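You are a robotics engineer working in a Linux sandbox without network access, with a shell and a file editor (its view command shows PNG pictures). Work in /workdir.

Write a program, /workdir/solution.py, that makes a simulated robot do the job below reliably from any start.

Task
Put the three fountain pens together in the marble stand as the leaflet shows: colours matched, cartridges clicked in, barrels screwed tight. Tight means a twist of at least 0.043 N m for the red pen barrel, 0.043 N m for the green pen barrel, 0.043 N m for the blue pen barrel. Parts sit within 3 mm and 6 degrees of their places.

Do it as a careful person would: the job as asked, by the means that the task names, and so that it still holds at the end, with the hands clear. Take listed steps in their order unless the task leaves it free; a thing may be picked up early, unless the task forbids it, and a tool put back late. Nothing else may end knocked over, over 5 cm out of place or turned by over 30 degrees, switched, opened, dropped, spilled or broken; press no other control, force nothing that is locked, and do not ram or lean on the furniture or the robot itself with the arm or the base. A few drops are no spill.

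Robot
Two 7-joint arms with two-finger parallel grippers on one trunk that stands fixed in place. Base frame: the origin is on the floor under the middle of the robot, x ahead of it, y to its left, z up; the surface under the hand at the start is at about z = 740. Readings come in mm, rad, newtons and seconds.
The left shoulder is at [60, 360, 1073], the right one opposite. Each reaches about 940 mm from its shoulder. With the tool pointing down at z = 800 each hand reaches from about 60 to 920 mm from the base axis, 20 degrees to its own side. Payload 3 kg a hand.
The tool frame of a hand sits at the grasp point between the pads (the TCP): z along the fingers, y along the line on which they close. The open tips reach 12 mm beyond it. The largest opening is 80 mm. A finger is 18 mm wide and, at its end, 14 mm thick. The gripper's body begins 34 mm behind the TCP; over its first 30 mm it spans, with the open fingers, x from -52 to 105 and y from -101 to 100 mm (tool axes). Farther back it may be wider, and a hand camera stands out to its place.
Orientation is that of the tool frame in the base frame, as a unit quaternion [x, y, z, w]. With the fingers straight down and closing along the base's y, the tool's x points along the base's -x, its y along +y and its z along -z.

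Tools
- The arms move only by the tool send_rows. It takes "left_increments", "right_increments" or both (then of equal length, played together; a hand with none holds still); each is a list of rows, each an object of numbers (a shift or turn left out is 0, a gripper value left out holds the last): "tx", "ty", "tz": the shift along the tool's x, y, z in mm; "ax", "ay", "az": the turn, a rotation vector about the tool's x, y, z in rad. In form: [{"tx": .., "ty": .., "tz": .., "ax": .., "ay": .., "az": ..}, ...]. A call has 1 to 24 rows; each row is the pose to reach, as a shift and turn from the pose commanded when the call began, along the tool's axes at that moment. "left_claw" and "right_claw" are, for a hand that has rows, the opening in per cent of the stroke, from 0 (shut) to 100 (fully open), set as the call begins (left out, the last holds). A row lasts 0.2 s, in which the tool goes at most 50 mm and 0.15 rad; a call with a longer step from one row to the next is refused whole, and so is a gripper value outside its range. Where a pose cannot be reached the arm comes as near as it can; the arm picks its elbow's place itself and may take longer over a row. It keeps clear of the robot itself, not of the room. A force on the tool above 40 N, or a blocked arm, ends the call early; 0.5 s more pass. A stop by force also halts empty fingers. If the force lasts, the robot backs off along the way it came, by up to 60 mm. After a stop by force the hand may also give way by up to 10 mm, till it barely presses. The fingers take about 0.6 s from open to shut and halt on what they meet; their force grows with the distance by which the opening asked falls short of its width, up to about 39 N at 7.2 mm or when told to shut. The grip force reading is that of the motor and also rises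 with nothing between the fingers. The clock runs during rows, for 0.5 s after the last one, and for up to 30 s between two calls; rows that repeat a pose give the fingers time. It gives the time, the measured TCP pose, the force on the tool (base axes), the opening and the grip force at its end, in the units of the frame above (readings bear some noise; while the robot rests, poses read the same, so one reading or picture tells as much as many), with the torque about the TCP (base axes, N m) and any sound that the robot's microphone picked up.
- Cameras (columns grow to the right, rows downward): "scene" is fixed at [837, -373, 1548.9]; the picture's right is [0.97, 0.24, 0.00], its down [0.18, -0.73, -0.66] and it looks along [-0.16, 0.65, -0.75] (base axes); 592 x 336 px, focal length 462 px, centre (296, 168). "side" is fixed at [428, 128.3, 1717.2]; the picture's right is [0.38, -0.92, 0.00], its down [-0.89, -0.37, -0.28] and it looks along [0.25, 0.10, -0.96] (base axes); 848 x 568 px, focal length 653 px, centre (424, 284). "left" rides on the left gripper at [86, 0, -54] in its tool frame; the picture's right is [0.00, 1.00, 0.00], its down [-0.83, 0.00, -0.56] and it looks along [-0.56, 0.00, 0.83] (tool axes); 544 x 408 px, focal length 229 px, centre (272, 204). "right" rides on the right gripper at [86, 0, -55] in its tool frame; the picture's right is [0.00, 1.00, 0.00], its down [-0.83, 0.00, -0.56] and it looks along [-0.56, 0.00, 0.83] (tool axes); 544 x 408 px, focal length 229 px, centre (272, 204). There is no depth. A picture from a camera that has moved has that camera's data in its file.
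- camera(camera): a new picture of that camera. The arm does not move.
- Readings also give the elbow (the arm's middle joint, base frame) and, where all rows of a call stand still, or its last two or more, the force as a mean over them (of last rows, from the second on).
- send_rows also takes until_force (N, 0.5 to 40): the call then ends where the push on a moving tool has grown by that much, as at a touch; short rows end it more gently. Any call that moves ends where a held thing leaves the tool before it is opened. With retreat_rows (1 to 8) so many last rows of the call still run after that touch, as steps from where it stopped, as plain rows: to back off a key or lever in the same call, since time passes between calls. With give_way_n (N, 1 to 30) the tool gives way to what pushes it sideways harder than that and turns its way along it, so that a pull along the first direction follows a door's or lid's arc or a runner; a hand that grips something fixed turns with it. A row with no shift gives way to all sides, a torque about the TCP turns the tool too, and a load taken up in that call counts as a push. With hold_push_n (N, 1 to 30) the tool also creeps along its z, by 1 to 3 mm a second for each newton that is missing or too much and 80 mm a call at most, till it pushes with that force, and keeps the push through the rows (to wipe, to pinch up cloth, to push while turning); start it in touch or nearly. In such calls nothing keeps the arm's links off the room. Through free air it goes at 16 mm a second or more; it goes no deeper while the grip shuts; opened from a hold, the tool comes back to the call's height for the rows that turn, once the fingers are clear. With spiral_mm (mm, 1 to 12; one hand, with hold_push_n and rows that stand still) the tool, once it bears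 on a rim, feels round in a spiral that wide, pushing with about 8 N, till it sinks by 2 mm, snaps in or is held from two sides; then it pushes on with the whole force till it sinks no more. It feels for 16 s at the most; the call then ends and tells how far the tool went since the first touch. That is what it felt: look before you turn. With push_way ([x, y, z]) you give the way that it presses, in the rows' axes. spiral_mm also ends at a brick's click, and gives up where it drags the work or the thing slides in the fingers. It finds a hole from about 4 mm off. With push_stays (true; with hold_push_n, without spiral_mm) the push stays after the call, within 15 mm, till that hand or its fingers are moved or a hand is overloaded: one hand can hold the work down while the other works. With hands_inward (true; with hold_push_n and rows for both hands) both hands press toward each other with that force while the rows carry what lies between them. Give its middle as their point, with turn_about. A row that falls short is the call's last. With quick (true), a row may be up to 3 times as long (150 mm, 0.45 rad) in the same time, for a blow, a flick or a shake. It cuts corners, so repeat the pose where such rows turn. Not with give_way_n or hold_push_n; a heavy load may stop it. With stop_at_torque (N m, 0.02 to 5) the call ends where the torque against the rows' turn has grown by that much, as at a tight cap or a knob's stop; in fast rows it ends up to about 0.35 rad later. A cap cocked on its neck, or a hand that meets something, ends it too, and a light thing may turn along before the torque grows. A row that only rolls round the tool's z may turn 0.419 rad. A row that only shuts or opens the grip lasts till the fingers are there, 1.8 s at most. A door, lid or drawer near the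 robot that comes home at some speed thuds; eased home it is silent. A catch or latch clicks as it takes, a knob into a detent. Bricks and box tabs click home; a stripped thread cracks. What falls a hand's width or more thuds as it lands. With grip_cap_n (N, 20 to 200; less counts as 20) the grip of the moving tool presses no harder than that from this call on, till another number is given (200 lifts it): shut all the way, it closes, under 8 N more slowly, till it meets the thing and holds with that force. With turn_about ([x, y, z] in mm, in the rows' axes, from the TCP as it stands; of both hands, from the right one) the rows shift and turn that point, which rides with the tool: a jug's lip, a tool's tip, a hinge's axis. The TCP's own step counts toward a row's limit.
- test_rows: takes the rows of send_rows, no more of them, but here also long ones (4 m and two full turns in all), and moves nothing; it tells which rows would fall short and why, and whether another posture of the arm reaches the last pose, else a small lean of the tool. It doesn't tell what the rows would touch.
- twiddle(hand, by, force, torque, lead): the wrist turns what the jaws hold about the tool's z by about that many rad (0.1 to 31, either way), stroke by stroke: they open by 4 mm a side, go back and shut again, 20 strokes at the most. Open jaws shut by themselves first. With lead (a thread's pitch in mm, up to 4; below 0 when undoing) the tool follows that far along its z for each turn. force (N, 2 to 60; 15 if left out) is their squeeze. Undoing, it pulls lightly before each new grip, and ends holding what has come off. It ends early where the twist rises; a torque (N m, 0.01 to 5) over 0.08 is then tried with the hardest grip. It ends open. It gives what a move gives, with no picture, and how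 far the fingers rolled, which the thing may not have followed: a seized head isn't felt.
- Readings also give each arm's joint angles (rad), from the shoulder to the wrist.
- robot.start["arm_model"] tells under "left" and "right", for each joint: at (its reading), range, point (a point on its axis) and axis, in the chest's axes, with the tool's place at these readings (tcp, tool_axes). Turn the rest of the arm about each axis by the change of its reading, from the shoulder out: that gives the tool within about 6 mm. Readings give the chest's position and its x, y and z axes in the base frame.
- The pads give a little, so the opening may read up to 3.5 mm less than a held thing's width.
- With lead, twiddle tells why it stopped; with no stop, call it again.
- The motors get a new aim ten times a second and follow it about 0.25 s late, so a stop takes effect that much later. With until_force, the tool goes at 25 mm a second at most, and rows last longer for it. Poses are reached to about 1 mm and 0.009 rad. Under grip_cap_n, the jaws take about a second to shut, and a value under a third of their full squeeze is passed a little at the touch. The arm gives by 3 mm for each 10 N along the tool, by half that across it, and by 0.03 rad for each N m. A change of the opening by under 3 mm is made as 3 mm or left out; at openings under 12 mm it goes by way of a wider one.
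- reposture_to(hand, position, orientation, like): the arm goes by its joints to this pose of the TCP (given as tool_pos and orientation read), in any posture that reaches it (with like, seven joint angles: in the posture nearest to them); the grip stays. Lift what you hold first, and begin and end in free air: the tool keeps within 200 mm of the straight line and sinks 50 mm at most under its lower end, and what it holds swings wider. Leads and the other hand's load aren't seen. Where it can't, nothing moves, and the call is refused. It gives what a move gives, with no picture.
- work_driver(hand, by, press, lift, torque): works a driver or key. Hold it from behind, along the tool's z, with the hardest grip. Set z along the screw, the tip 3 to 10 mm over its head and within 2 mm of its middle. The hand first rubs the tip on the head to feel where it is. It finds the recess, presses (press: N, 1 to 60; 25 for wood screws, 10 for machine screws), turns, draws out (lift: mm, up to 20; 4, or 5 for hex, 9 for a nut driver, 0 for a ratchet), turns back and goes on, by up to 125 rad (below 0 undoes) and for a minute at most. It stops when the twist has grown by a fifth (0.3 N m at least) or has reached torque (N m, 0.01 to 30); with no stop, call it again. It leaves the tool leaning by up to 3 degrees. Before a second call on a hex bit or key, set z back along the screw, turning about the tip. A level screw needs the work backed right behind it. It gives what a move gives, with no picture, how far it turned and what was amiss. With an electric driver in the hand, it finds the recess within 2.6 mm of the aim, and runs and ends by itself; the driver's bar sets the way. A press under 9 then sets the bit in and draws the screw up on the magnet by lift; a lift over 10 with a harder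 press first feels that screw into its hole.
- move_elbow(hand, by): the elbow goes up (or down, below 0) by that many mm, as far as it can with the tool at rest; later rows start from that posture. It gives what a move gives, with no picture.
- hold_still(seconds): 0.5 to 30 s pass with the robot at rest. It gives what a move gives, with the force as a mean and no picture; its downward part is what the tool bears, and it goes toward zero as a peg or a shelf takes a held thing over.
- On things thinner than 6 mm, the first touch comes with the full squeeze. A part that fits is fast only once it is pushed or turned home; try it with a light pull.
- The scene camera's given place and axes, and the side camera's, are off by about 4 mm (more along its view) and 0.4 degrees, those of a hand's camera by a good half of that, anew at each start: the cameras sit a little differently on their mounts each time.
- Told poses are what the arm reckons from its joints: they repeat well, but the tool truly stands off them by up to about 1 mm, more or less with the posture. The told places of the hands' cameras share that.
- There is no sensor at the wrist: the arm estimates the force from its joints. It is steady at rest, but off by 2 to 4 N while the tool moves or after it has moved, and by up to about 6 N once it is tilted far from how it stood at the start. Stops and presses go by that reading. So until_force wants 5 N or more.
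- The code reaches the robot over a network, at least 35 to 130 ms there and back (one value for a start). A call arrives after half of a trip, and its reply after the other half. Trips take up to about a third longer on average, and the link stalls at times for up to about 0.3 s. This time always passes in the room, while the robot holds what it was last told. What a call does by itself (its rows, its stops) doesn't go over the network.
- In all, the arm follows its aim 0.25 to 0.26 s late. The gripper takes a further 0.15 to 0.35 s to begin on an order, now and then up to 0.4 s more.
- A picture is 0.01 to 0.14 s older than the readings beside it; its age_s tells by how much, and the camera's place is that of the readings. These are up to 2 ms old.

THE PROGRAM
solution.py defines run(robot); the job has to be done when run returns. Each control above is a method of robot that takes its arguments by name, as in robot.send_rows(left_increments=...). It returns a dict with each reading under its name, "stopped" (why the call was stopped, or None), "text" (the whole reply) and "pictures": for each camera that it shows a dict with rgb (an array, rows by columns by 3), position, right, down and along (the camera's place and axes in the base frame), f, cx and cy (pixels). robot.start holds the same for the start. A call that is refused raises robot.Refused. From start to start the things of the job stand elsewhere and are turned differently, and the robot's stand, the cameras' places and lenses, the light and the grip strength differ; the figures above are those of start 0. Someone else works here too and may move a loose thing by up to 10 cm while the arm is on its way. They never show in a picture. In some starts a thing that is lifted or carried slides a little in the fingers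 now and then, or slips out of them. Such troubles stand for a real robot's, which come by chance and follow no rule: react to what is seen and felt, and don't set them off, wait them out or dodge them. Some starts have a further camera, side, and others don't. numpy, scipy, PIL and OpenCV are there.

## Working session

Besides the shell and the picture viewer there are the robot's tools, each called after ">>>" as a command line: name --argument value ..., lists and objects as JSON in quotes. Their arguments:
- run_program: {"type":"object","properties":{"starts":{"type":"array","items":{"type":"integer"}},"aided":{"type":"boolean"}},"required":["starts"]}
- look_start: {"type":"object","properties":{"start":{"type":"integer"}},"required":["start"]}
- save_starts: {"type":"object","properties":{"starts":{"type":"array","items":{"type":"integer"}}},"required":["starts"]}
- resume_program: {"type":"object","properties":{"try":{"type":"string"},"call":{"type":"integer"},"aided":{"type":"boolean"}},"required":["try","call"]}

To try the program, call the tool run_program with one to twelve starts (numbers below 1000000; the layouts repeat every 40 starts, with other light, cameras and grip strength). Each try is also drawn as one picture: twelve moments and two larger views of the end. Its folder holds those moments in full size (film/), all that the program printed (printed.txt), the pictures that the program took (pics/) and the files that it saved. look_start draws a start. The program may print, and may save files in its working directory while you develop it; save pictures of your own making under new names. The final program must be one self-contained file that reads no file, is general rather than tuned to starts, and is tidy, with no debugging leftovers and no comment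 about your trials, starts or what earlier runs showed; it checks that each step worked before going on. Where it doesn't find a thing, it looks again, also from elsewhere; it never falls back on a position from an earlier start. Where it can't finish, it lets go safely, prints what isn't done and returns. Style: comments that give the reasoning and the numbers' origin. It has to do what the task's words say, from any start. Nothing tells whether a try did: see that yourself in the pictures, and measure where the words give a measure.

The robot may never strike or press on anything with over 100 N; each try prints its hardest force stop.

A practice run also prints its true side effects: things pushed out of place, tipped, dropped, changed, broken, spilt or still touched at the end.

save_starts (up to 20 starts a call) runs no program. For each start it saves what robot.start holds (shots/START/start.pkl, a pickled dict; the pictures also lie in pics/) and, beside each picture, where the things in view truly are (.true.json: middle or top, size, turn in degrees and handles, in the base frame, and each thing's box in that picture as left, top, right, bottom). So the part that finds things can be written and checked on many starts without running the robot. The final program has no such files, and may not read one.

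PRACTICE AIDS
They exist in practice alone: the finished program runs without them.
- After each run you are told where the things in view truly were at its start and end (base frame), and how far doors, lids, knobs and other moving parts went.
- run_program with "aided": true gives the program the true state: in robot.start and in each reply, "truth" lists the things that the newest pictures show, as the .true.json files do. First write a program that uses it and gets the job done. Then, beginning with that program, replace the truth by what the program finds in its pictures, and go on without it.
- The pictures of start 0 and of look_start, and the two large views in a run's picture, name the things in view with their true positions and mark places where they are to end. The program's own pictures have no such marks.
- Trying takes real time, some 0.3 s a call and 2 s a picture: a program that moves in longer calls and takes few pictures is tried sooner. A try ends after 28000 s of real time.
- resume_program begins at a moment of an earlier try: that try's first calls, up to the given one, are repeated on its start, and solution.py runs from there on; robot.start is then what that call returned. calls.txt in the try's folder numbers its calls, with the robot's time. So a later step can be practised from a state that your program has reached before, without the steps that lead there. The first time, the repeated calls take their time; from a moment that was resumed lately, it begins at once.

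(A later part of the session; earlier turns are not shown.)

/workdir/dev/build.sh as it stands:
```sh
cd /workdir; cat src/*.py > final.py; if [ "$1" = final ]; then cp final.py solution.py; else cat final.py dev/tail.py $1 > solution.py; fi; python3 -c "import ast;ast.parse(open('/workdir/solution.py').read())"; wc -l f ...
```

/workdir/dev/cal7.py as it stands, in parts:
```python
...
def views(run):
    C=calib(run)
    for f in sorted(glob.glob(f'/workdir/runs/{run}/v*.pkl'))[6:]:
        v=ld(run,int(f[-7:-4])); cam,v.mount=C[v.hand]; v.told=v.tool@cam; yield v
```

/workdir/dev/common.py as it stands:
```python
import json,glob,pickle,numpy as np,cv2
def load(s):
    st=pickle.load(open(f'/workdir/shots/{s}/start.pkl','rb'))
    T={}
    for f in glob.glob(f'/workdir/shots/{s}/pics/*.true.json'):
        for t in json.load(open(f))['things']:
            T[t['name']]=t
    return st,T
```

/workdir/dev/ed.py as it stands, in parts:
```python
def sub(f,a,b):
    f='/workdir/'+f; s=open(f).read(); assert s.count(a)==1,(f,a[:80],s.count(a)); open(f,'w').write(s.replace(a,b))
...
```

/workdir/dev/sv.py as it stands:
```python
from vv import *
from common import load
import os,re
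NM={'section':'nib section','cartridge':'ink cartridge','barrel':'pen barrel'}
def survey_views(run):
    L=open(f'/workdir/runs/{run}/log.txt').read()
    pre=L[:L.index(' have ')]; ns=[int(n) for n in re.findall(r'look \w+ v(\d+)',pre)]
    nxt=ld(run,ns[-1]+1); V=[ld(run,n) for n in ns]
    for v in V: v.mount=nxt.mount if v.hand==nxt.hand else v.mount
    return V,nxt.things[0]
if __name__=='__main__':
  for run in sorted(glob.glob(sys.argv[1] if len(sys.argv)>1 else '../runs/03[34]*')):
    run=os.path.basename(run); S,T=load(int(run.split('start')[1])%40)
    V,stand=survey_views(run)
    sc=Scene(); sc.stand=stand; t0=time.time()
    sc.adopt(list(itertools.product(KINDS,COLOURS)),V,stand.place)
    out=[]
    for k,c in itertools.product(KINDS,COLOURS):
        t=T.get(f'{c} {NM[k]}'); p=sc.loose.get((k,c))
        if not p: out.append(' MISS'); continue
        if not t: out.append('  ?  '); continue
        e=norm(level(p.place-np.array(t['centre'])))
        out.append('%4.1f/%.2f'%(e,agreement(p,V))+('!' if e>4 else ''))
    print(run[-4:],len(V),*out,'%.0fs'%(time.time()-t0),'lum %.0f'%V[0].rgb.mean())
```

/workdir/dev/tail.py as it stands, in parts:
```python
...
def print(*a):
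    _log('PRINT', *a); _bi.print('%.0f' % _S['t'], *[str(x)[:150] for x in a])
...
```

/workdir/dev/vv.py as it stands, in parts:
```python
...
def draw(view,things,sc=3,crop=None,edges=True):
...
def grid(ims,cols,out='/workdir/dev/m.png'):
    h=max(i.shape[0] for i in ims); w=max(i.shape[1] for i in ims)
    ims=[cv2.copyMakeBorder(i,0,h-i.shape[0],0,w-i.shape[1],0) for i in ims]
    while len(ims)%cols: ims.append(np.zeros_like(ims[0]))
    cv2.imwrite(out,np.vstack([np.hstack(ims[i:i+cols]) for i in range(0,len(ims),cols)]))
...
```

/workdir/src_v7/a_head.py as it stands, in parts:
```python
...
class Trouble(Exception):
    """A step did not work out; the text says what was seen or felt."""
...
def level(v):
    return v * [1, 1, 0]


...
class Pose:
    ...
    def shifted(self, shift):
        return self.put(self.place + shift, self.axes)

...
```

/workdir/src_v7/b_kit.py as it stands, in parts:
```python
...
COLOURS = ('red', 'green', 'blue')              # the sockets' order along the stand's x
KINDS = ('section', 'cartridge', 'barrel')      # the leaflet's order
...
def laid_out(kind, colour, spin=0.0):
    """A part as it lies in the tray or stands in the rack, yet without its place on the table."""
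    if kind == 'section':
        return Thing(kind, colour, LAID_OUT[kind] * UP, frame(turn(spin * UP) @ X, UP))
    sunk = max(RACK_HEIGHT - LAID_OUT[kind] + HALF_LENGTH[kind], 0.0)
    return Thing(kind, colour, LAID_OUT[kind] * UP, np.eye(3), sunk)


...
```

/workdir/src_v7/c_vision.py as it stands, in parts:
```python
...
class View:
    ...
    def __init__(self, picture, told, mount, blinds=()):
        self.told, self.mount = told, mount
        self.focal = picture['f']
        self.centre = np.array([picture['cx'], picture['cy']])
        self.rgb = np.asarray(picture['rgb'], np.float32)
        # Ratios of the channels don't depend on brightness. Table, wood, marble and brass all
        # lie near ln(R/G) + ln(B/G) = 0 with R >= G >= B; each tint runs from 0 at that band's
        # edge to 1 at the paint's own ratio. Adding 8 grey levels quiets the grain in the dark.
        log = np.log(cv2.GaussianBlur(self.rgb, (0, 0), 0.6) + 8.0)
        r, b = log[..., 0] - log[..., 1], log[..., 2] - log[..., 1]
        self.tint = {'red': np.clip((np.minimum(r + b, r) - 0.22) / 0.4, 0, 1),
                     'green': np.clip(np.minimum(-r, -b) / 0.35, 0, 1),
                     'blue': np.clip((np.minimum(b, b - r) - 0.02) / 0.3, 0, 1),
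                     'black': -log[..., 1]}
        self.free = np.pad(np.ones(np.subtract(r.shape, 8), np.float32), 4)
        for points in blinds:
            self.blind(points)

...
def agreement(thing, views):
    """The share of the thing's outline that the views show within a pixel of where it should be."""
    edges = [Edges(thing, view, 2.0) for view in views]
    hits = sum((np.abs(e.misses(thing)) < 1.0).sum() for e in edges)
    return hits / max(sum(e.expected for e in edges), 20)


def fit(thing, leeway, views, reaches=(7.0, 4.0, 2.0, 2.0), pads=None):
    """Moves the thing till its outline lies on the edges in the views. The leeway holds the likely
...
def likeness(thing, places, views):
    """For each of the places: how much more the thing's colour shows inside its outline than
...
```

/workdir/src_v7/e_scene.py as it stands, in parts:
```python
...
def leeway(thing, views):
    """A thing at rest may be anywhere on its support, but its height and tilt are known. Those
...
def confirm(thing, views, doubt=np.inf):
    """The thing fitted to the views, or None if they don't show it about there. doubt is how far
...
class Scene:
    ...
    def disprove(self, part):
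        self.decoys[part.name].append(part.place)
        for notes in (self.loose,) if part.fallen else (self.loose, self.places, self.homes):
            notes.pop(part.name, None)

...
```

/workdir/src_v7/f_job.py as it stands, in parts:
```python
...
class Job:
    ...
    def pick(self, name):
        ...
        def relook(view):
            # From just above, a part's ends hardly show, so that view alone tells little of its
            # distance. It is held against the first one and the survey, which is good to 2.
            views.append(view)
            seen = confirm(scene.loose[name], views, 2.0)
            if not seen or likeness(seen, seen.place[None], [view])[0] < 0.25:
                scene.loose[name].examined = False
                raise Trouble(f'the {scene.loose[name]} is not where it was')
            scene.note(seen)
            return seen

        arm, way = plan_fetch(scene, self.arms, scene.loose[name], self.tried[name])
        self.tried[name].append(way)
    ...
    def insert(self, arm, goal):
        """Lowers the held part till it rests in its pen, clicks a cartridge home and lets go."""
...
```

```bash
cd /workdir && (cd dev && python3 sv.py '../runs/03[3-7]*' > /tmp/sv_before.txt 2>&1 &) ; sleep 3; python3 - <<'EOF'
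import sys; sys.path.insert(0,'dev')
from ed import *
sub('src/c_vision.py',"""        self.tint = {'red': np.clip((np.minimum(r + b, r) - 0.22) / 0.4, 0, 1),
                     'green': np.clip(np.minimum(-r, -b) / 0.35, 0, 1),""","""        self.tint = {'red': np.clip((r - np.abs(b) - 0.22) / 0.4, 0, 1),
                     'green': np.clip(np.minimum(0.05 - r, -b) / 0.35, 0, 1),""")
sub('src/f_job.py',"""            views.append(view)
            seen = confirm(scene.loose[name], views, 2.0)
            if not seen or likeness(seen, seen.place[None], [view])[0] < 0.25:
                scene.loose[name].examined = False
                raise Trouble(f'the {scene.loose[name]} is not where it was')
""","""            views.append(view)
            noted = scene.loose[name]
            seen = confirm(noted, views, 2.0)
            if not seen or likeness(seen, seen.place[None], [view])[0] < 0.25:
                noted.examined = False
                if len(self.tried[name]) > 1:       # from the first side, another may just have hidden it
                    scene.disprove(noted)
                raise Trouble(f'the {noted} is not where it was')
""")
EOF
cd dev && timeout 560 python3 sv.py '../runs/03[3-7]*' > /tmp/sv_after.txt 2>&1; wc -l /tmp/sv_*.txt; cat /tmp/sv_after.txt
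```

```text
  46 /tmp/sv_after.txt
  46 /tmp/sv_before.txt
  92 total
1007 6  0.6/0.85  1.4/0.78  1.5/0.89  0.7/0.92  0.6/0.98  0.2/0.81  0.4/0.74  0.4/0.78  0.2/0.76 5s lum 122
1009 6  1.4/0.69  1.5/0.74  1.4/0.80  MISS  MISS  0.4/0.95  MISS  0.6/0.77  MISS 5s lum 118
1015 6  0.8/0.85  0.6/0.91  0.3/0.87  2.1/0.92  2.4/0.81  2.0/0.95  2.2/0.85  1.3/0.93  2.3/0.88 4s lum 138
1016 6  1.3/0.61  1.9/0.78  2.2/0.81  0.8/1.00  1.4/0.93  1.0/1.00  1.3/0.74  0.7/0.85  0.3/0.70 5s lum 130
1017 6  2.3/0.86  1.7/0.87  1.4/0.92  1.3/0.93  1.1/0.89  1.4/1.00  1.5/0.90  0.8/0.93  1.4/0.91 6s lum 131
1018 6  2.8/0.88  1.3/0.91  0.9/0.94  0.4/0.99  0.4/0.95  0.7/0.93  0.5/0.68  0.5/0.68  0.5/0.52 5s lum 116
1019 6  1.2/0.80  1.3/0.89  1.4/0.84  1.2/0.91  1.1/0.88  0.9/0.99  1.2/0.92  1.1/0.93  1.5/0.91 5s lum 133
1020 6  0.8/0.69  1.6/0.84  1.6/0.90  1.2/0.96  1.0/0.66  0.4/0.98  1.4/0.75  0.1/0.58  0.4/0.56 4s lum 144
1021 6  1.5/0.89  0.5/0.90  0.6/0.89  0.7/1.00  1.4/0.93  0.4/0.98  0.8/0.94  0.4/0.89  0.5/0.91 7s lum 143
1022 6  0.8/0.81  0.5/0.86  0.3/0.90  1.0/1.00  1.4/0.93  1.2/0.95  1.7/0.76  0.5/0.62  1.0/0.55 5s lum 140
1023 6  4.1/0.83!  5.0/0.76!  5.3/1.00!  1.6/0.98  1.0/0.95  0.8/0.99  0.3/0.81  1.2/0.78  0.6/0.85 4s lum 122
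1035 6  1.5/0.67  0.6/0.76  1.1/0.80  0.6/0.99  0.9/0.87  0.6/0.89  1.0/0.70  0.2/0.72  0.7/0.65 5s lum 118
1000 6  1.0/0.90  0.9/0.90  0.3/1.00  0.9/0.99  0.9/0.91  0.7/0.93  0.3/0.75  0.4/0.65  0.3/0.60 5s lum 137
1001 6  0.9/0.80  0.5/0.85  0.7/0.84  0.4/0.92  0.7/0.72  0.5/0.85  0.5/0.59  0.4/0.88  0.5/0.56 5s lum 111
1002 6  0.4/0.84  0.4/0.83  0.8/0.83  0.9/1.00  0.8/0.74  0.3/0.91  2.2/0.56  1.0/0.80  1.5/0.55 4s lum 136
1003 6  1.6/0.77  2.5/0.88  1.6/0.89  0.6/0.98  0.7/0.81  0.1/1.00  1.0/0.84  0.7/0.77  1.6/0.74 4s lum 132
1004 6  0.3/0.80  0.9/0.80  0.5/0.76  0.7/0.96  0.3/0.99  0.6/0.98  0.2/0.92  1.0/0.90  0.3/0.89 5s lum 116
1005 6  0.8/0.78  1.5/0.81  1.8/0.79  0.9/0.91  0.7/0.94  1.2/0.98  1.1/0.73  0.4/0.84  1.0/0.79 5s lum 144
1006 6  0.7/0.88  1.2/0.82  0.5/0.94  0.3/0.80  0.6/0.96  0.4/0.68  0.5/0.77  0.6/0.67  0.4/0.65 5s lum 122
1008 6  0.7/0.88  0.7/0.78  0.3/0.95  0.8/0.86  0.6/0.89  1.0/1.00  0.2/0.75  0.8/0.73  1.6/0.64 5s lum 138
1010 6  0.1/0.83  1.2/0.85  0.4/0.92  0.8/0.63  1.5/0.86  0.9/0.83  1.4/0.54  0.3/0.66  0.9/0.56 4s lum 155
1011 6  0.7/0.68  0.7/0.86  0.3/0.62  3.4/0.94  1.9/0.66  3.1/0.92  0.8/0.69  0.6/0.75  0.9/0.66 4s lum 123
1012 6  1.5/0.68  1.6/0.79  1.8/0.91  1.1/1.00  1.9/0.69  0.8/0.89  1.0/0.63  0.3/0.56  MISS 7s lum 119
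1056 6  0.9/0.71  0.9/0.78  1.3/0.89  1.3/0.99  2.5/0.59  1.5/0.88  1.3/0.78  0.5/0.58  1.1/0.54 5s lum 114
1093 6  1.6/0.79  0.7/0.83  1.4/0.93  1.4/0.82  1.3/0.50  1.3/0.88  0.7/0.57  1.0/0.70  1.0/0.49 6s lum 150
1094 6  0.7/0.88  0.8/0.79  0.7/0.84  1.7/0.95  1.1/0.71  1.1/0.91  1.2/0.62  0.3/0.76  0.7/0.60 5s lum 136
1104 6  0.5/0.86  0.7/0.84  0.3/0.88  1.4/0.65  MISS  2.1/0.73  2.8/0.77  2.0/0.86  2.7/0.52 5s lum 119
1105 6  1.5/0.79  0.8/0.85  1.6/1.00  0.6/0.99  0.6/0.57  0.7/0.98  1.6/0.70  0.7/0.69  0.2/0.67 6s lum 126
1106 6  1.0/0.83  1.1/0.79  1.0/0.87  1.0/0.95  1.5/0.55  0.7/0.86  0.5/0.84  1.6/0.67  1.9/0.61 4s lum 129
1107 6  0.7/0.86  0.3/0.88  0.4/0.88  1.1/1.00  MISS  0.3/0.84  1.0/0.57  0.2/0.74  0.9/0.50 5s lum 169
1108 6  0.5/0.80  0.4/0.73  0.4/0.79  0.4/0.97  1.0/0.77  0.2/0.99  0.9/0.74  0.9/0.91  0.8/0.71 6s lum 155
1109 6  0.8/0.77  0.3/0.93  1.0/0.88  0.7/0.62  MISS  0.7/0.65  0.7/0.70  1.1/0.81  0.8/0.76 4s lum 118
1110 6  0.2/0.80  1.6/0.83  1.2/0.88  0.5/1.00  1.0/0.80  0.7/0.93  0.3/0.68  0.4/0.69  1.6/0.45 4s lum 138
1111 6  0.4/0.70  1.9/0.81  1.4/0.86  2.6/0.67  3.0/0.57  1.1/0.90  1.5/0.75  1.0/0.75  0.5/0.75 5s lum 150
1112 6  2.5/0.73  1.6/0.84  1.6/0.80  2.2/0.95  3.2/0.52  2.1/0.85  MISS  1.8/0.62  MISS 5s lum 138
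1113 6  2.1/0.80  0.6/0.87  1.2/0.90  0.3/0.89  0.1/0.88  1.5/0.97  0.4/0.75  0.7/0.84  0.6/0.72 5s lum 116
1114 6  0.5/0.77  1.1/0.81  0.7/0.74  0.4/0.90  0.5/0.97  0.5/0.98  0.4/0.78  0.4/0.70  0.8/0.78 5s lum 155
1116 6  0.2/0.82  1.8/0.83  0.7/0.86  0.3/0.91  0.0/0.81  0.7/0.85  0.6/0.69  0.9/0.74  0.7/0.71 5s lum 136
1117 6  0.5/0.90  0.1/0.82  0.7/0.88  0.8/0.95  MISS  1.3/0.94  1.4/0.94  1.2/0.93  0.6/0.93 6s lum 118
1127 6  1.5/0.78  0.4/0.70  0.7/0.82  1.5/0.88  1.1/0.89  0.8/0.81  0.5/0.68  1.5/0.77  1.1/0.77 6s lum 147
1118 6  1.0/0.69  0.6/0.75  1.3/0.71  1.2/0.90  MISS  1.3/0.76  MISS  1.3/0.62  MISS 3s lum 156
1119 6  0.7/0.76  0.5/0.94  0.8/0.92  1.2/0.90  1.1/0.85  0.5/0.96  0.4/0.76  0.4/0.66  0.6/0.58 4s lum 161
1120 6  1.8/0.76  1.1/0.96  0.6/0.98  1.1/0.96  1.3/0.97  0.8/0.91  0.8/0.82  0.3/0.71  0.9/0.80 4s lum 130
1121 6  0.7/0.82  0.2/0.86  0.4/0.86  1.5/0.80  0.7/0.78  0.8/0.89  0.4/0.57  0.6/0.91  0.5/0.67 3s lum 122
1122 6  1.5/0.77  1.9/0.83  1.9/0.83  1.4/0.86  0.9/0.86  1.2/0.97  2.0/0.59  1.6/0.89  1.4/0.61 3s lum 139
1123 6  1.6/0.77  0.4/0.86  0.5/0.89  0.8/1.00  1.3/0.73  1.1/0.94  1.6/0.85  1.5/0.71  1.7/0.62 3s lum 131
```

```bash
cd /workdir && grep -c MISS /tmp/sv_before.txt /tmp/sv_after.txt; grep -E "MISS|!" /tmp/sv_before.txt; cd dev; python3 - <<'EOF'
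from sv import *
ims=[]
for run in ('037_start1118','035_start1107'):
    V,stand=survey_views(run)
    S,T=load(int(run.split('start')[1])%40)
    th=[laid_out(k,c).shifted(level(np.array(T[f'{c} {NM[k]}']['centre']))) for k in KINDS[1:] for c in COLOURS]
    print(run,[(str(t),round(agreement(fit(t,leeway(t,V),V),V),2),round(float(likeness(fit(t,leeway(t,V),V),fit(t,leeway(t,V),V).place[None],V)[0]),2)) for t in th])
    ims+=[draw(v,th,1,edges=False) for v in V]
grid(ims,3)
EOF
```

```text
/tmp/sv_before.txt:9
/tmp/sv_after.txt:8
1009 6  1.4/0.69  1.4/0.75  1.4/0.80  MISS  MISS  0.4/0.95  MISS  0.7/0.77  MISS 5s lum 118
1023 6  4.1/0.83!  4.0/0.72  5.3/1.00!  1.6/0.98  1.0/0.92  0.8/0.99  0.3/0.81  1.4/0.76  0.6/0.85 6s lum 122
1012 6  1.5/0.68  2.1/0.79  1.8/0.91  1.1/1.00  1.9/0.57  0.8/0.89  1.0/0.63  0.8/0.46  MISS 5s lum 119
1093 6  1.6/0.79  0.1/0.88  1.4/0.93  1.4/0.82  MISS  1.3/0.88  0.7/0.58  0.9/0.69  1.0/0.49 6s lum 150
1104 6  0.5/0.86  0.6/0.85  0.3/0.88  2.1/0.77  MISS  2.1/0.73  3.0/0.74  2.2/0.79  2.7/0.52 4s lum 119
1107 6  0.7/0.86  0.2/0.85  0.4/0.88  1.0/1.00  MISS  0.3/0.84  1.1/0.56  0.6/0.65  0.9/0.50 4s lum 169
1109 6  0.8/0.76  0.3/0.93  1.0/0.88  0.7/0.62  MISS  0.7/0.65  0.6/0.70  1.0/0.80  0.8/0.76 5s lum 118
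1112 6  2.5/0.73  1.6/0.82  1.6/0.80  2.2/0.97  3.2/0.49  2.1/0.85  MISS  1.5/0.63  MISS 5s lum 138
1114 6  0.5/0.77 843.6/0.79!  0.7/0.74  0.4/0.90  0.5/0.97  0.5/0.98  0.4/0.78  0.5/0.68  0.8/0.78 4s lum 155
1117 6  0.5/0.90  0.0/0.82  0.7/0.88  0.8/0.95  MISS  1.3/0.94  1.4/0.94  1.2/0.93  0.6/0.93 4s lum 118
1118 6  1.0/0.69  0.7/0.73  1.3/0.71  1.3/0.92  MISS  1.3/0.76  MISS  1.2/0.57  MISS 3s lum 156
037_start1118 [('red cartridge', np.float64(0.85), 0.81), ('green cartridge', np.float64(0.32), 0.18), ('blue cartridge', np.float64(0.76), 0.63), ('red barrel', np.float64(1.0), 0.0), ('green barrel', np.float64(0.59), 0.62), ('blue barrel', np.float64(0.65), 0.0)]
035_start1107 [('red cartridge', np.float64(1.0), 0.9), ('green cartridge', np.float64(0.64), 0.0), ('blue cartridge', np.float64(0.85), 0.65), ('red barrel', np.float64(0.56), 0.61), ('green barrel', np.float64(0.68), 0.82), ('blue barrel', np.float64(0.51), 0.58)]
```

View /workdir/dev/m.png

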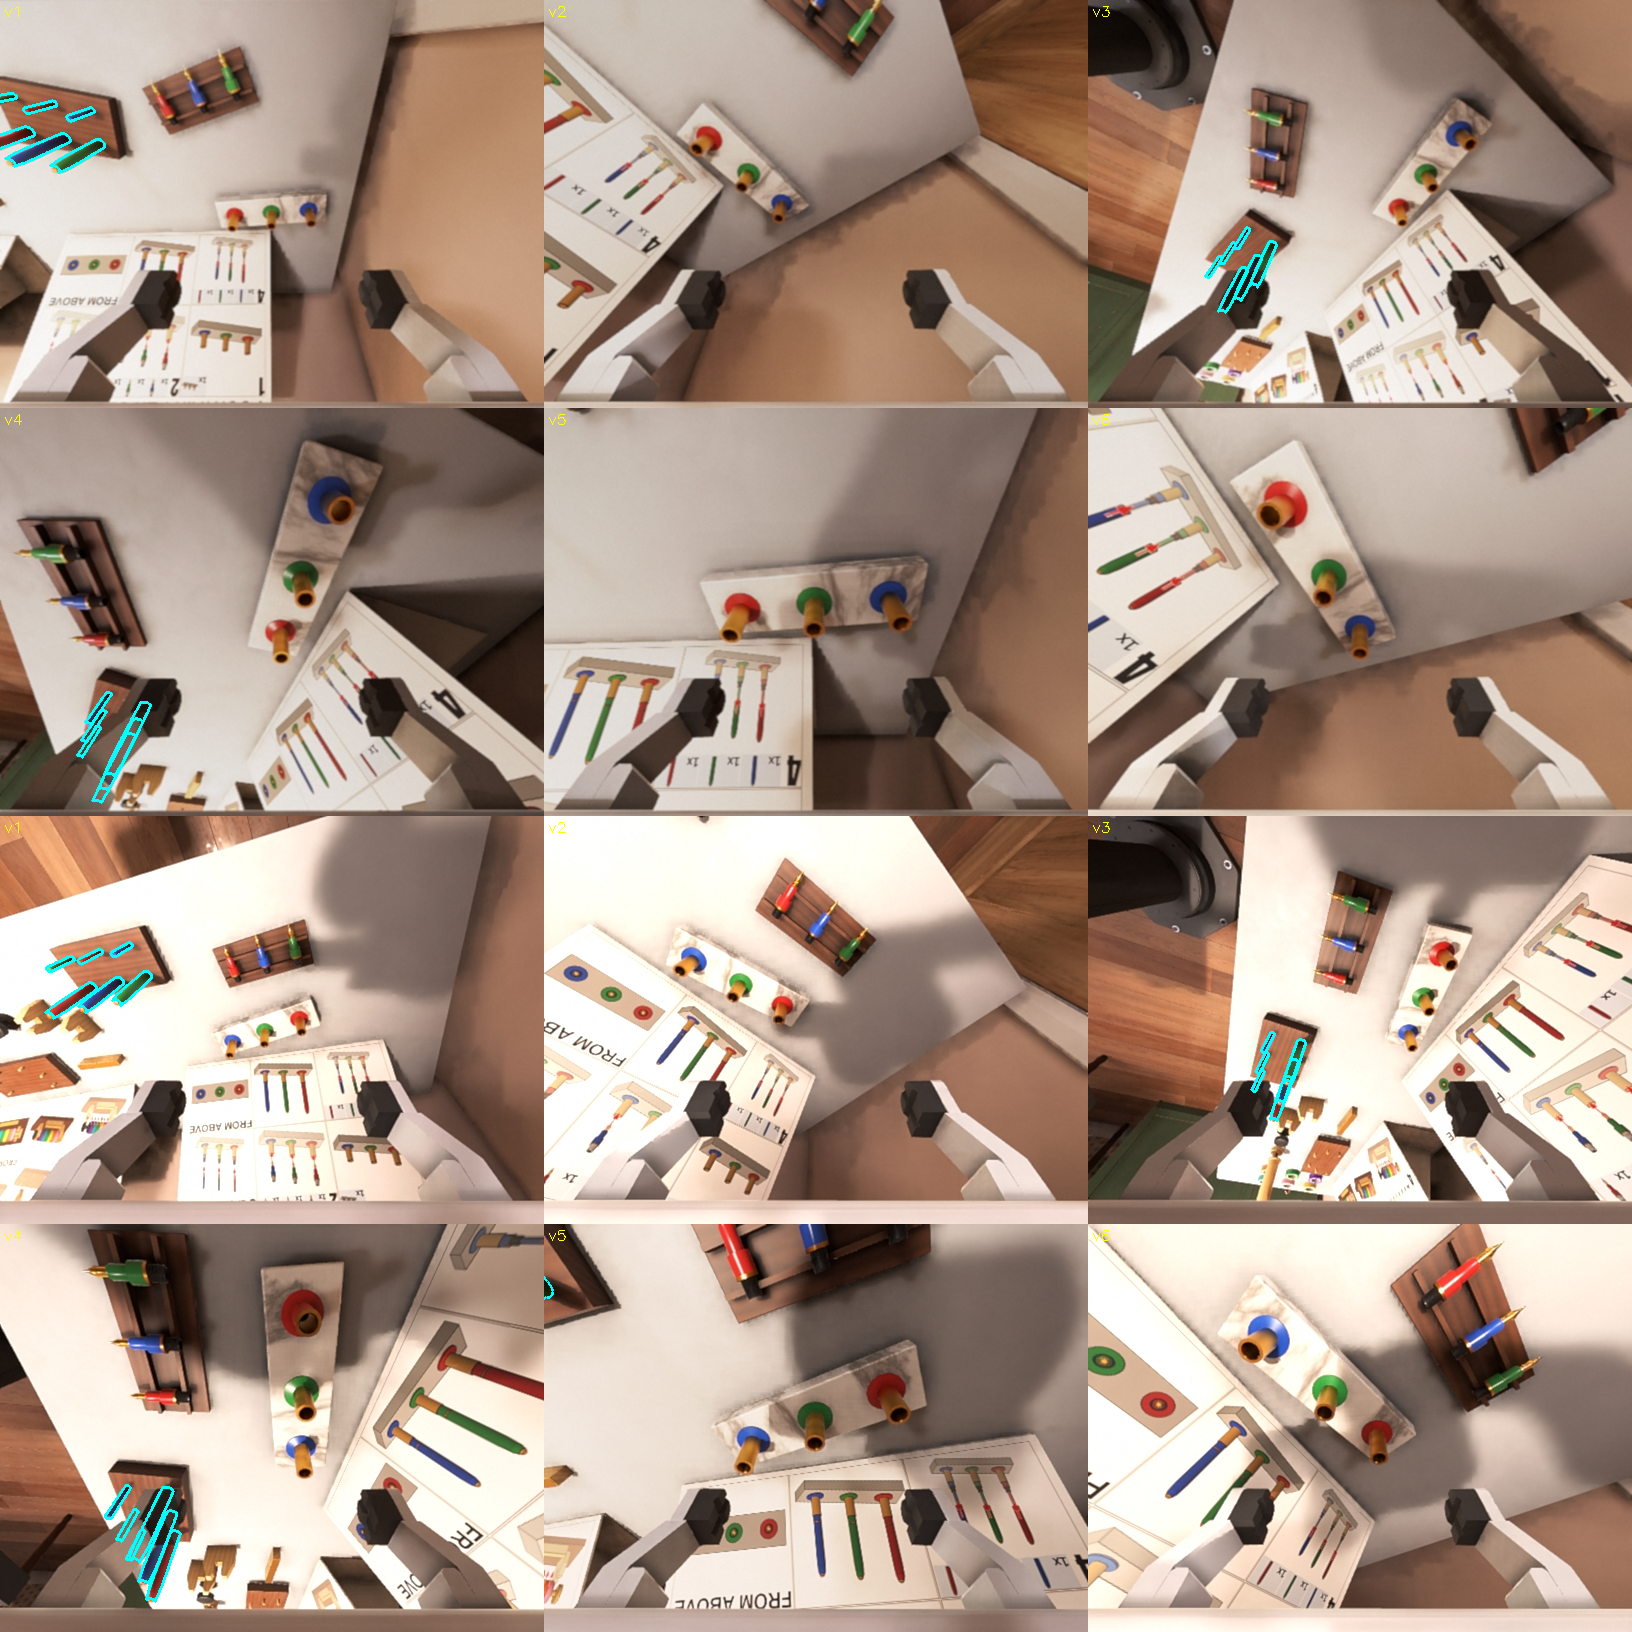

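```bash
cd /workdir && sh dev/build.sh && tail -5 solution.py && grep -c FAULT solution.py
```

```text
1674 final.py
    try:
        _run(robot)
    except Exception:
        _log(_tb.format_exc()); _bi.print(_tb.format_exc()[-600:])
    _bi.print('end t=%.0f calls=%d pics=%d real=%.0f cpu=%.0f' % (_S['t'], _S['calls'], _S['n'], _tm.time() - t0, _tm.process_time()))
0
```

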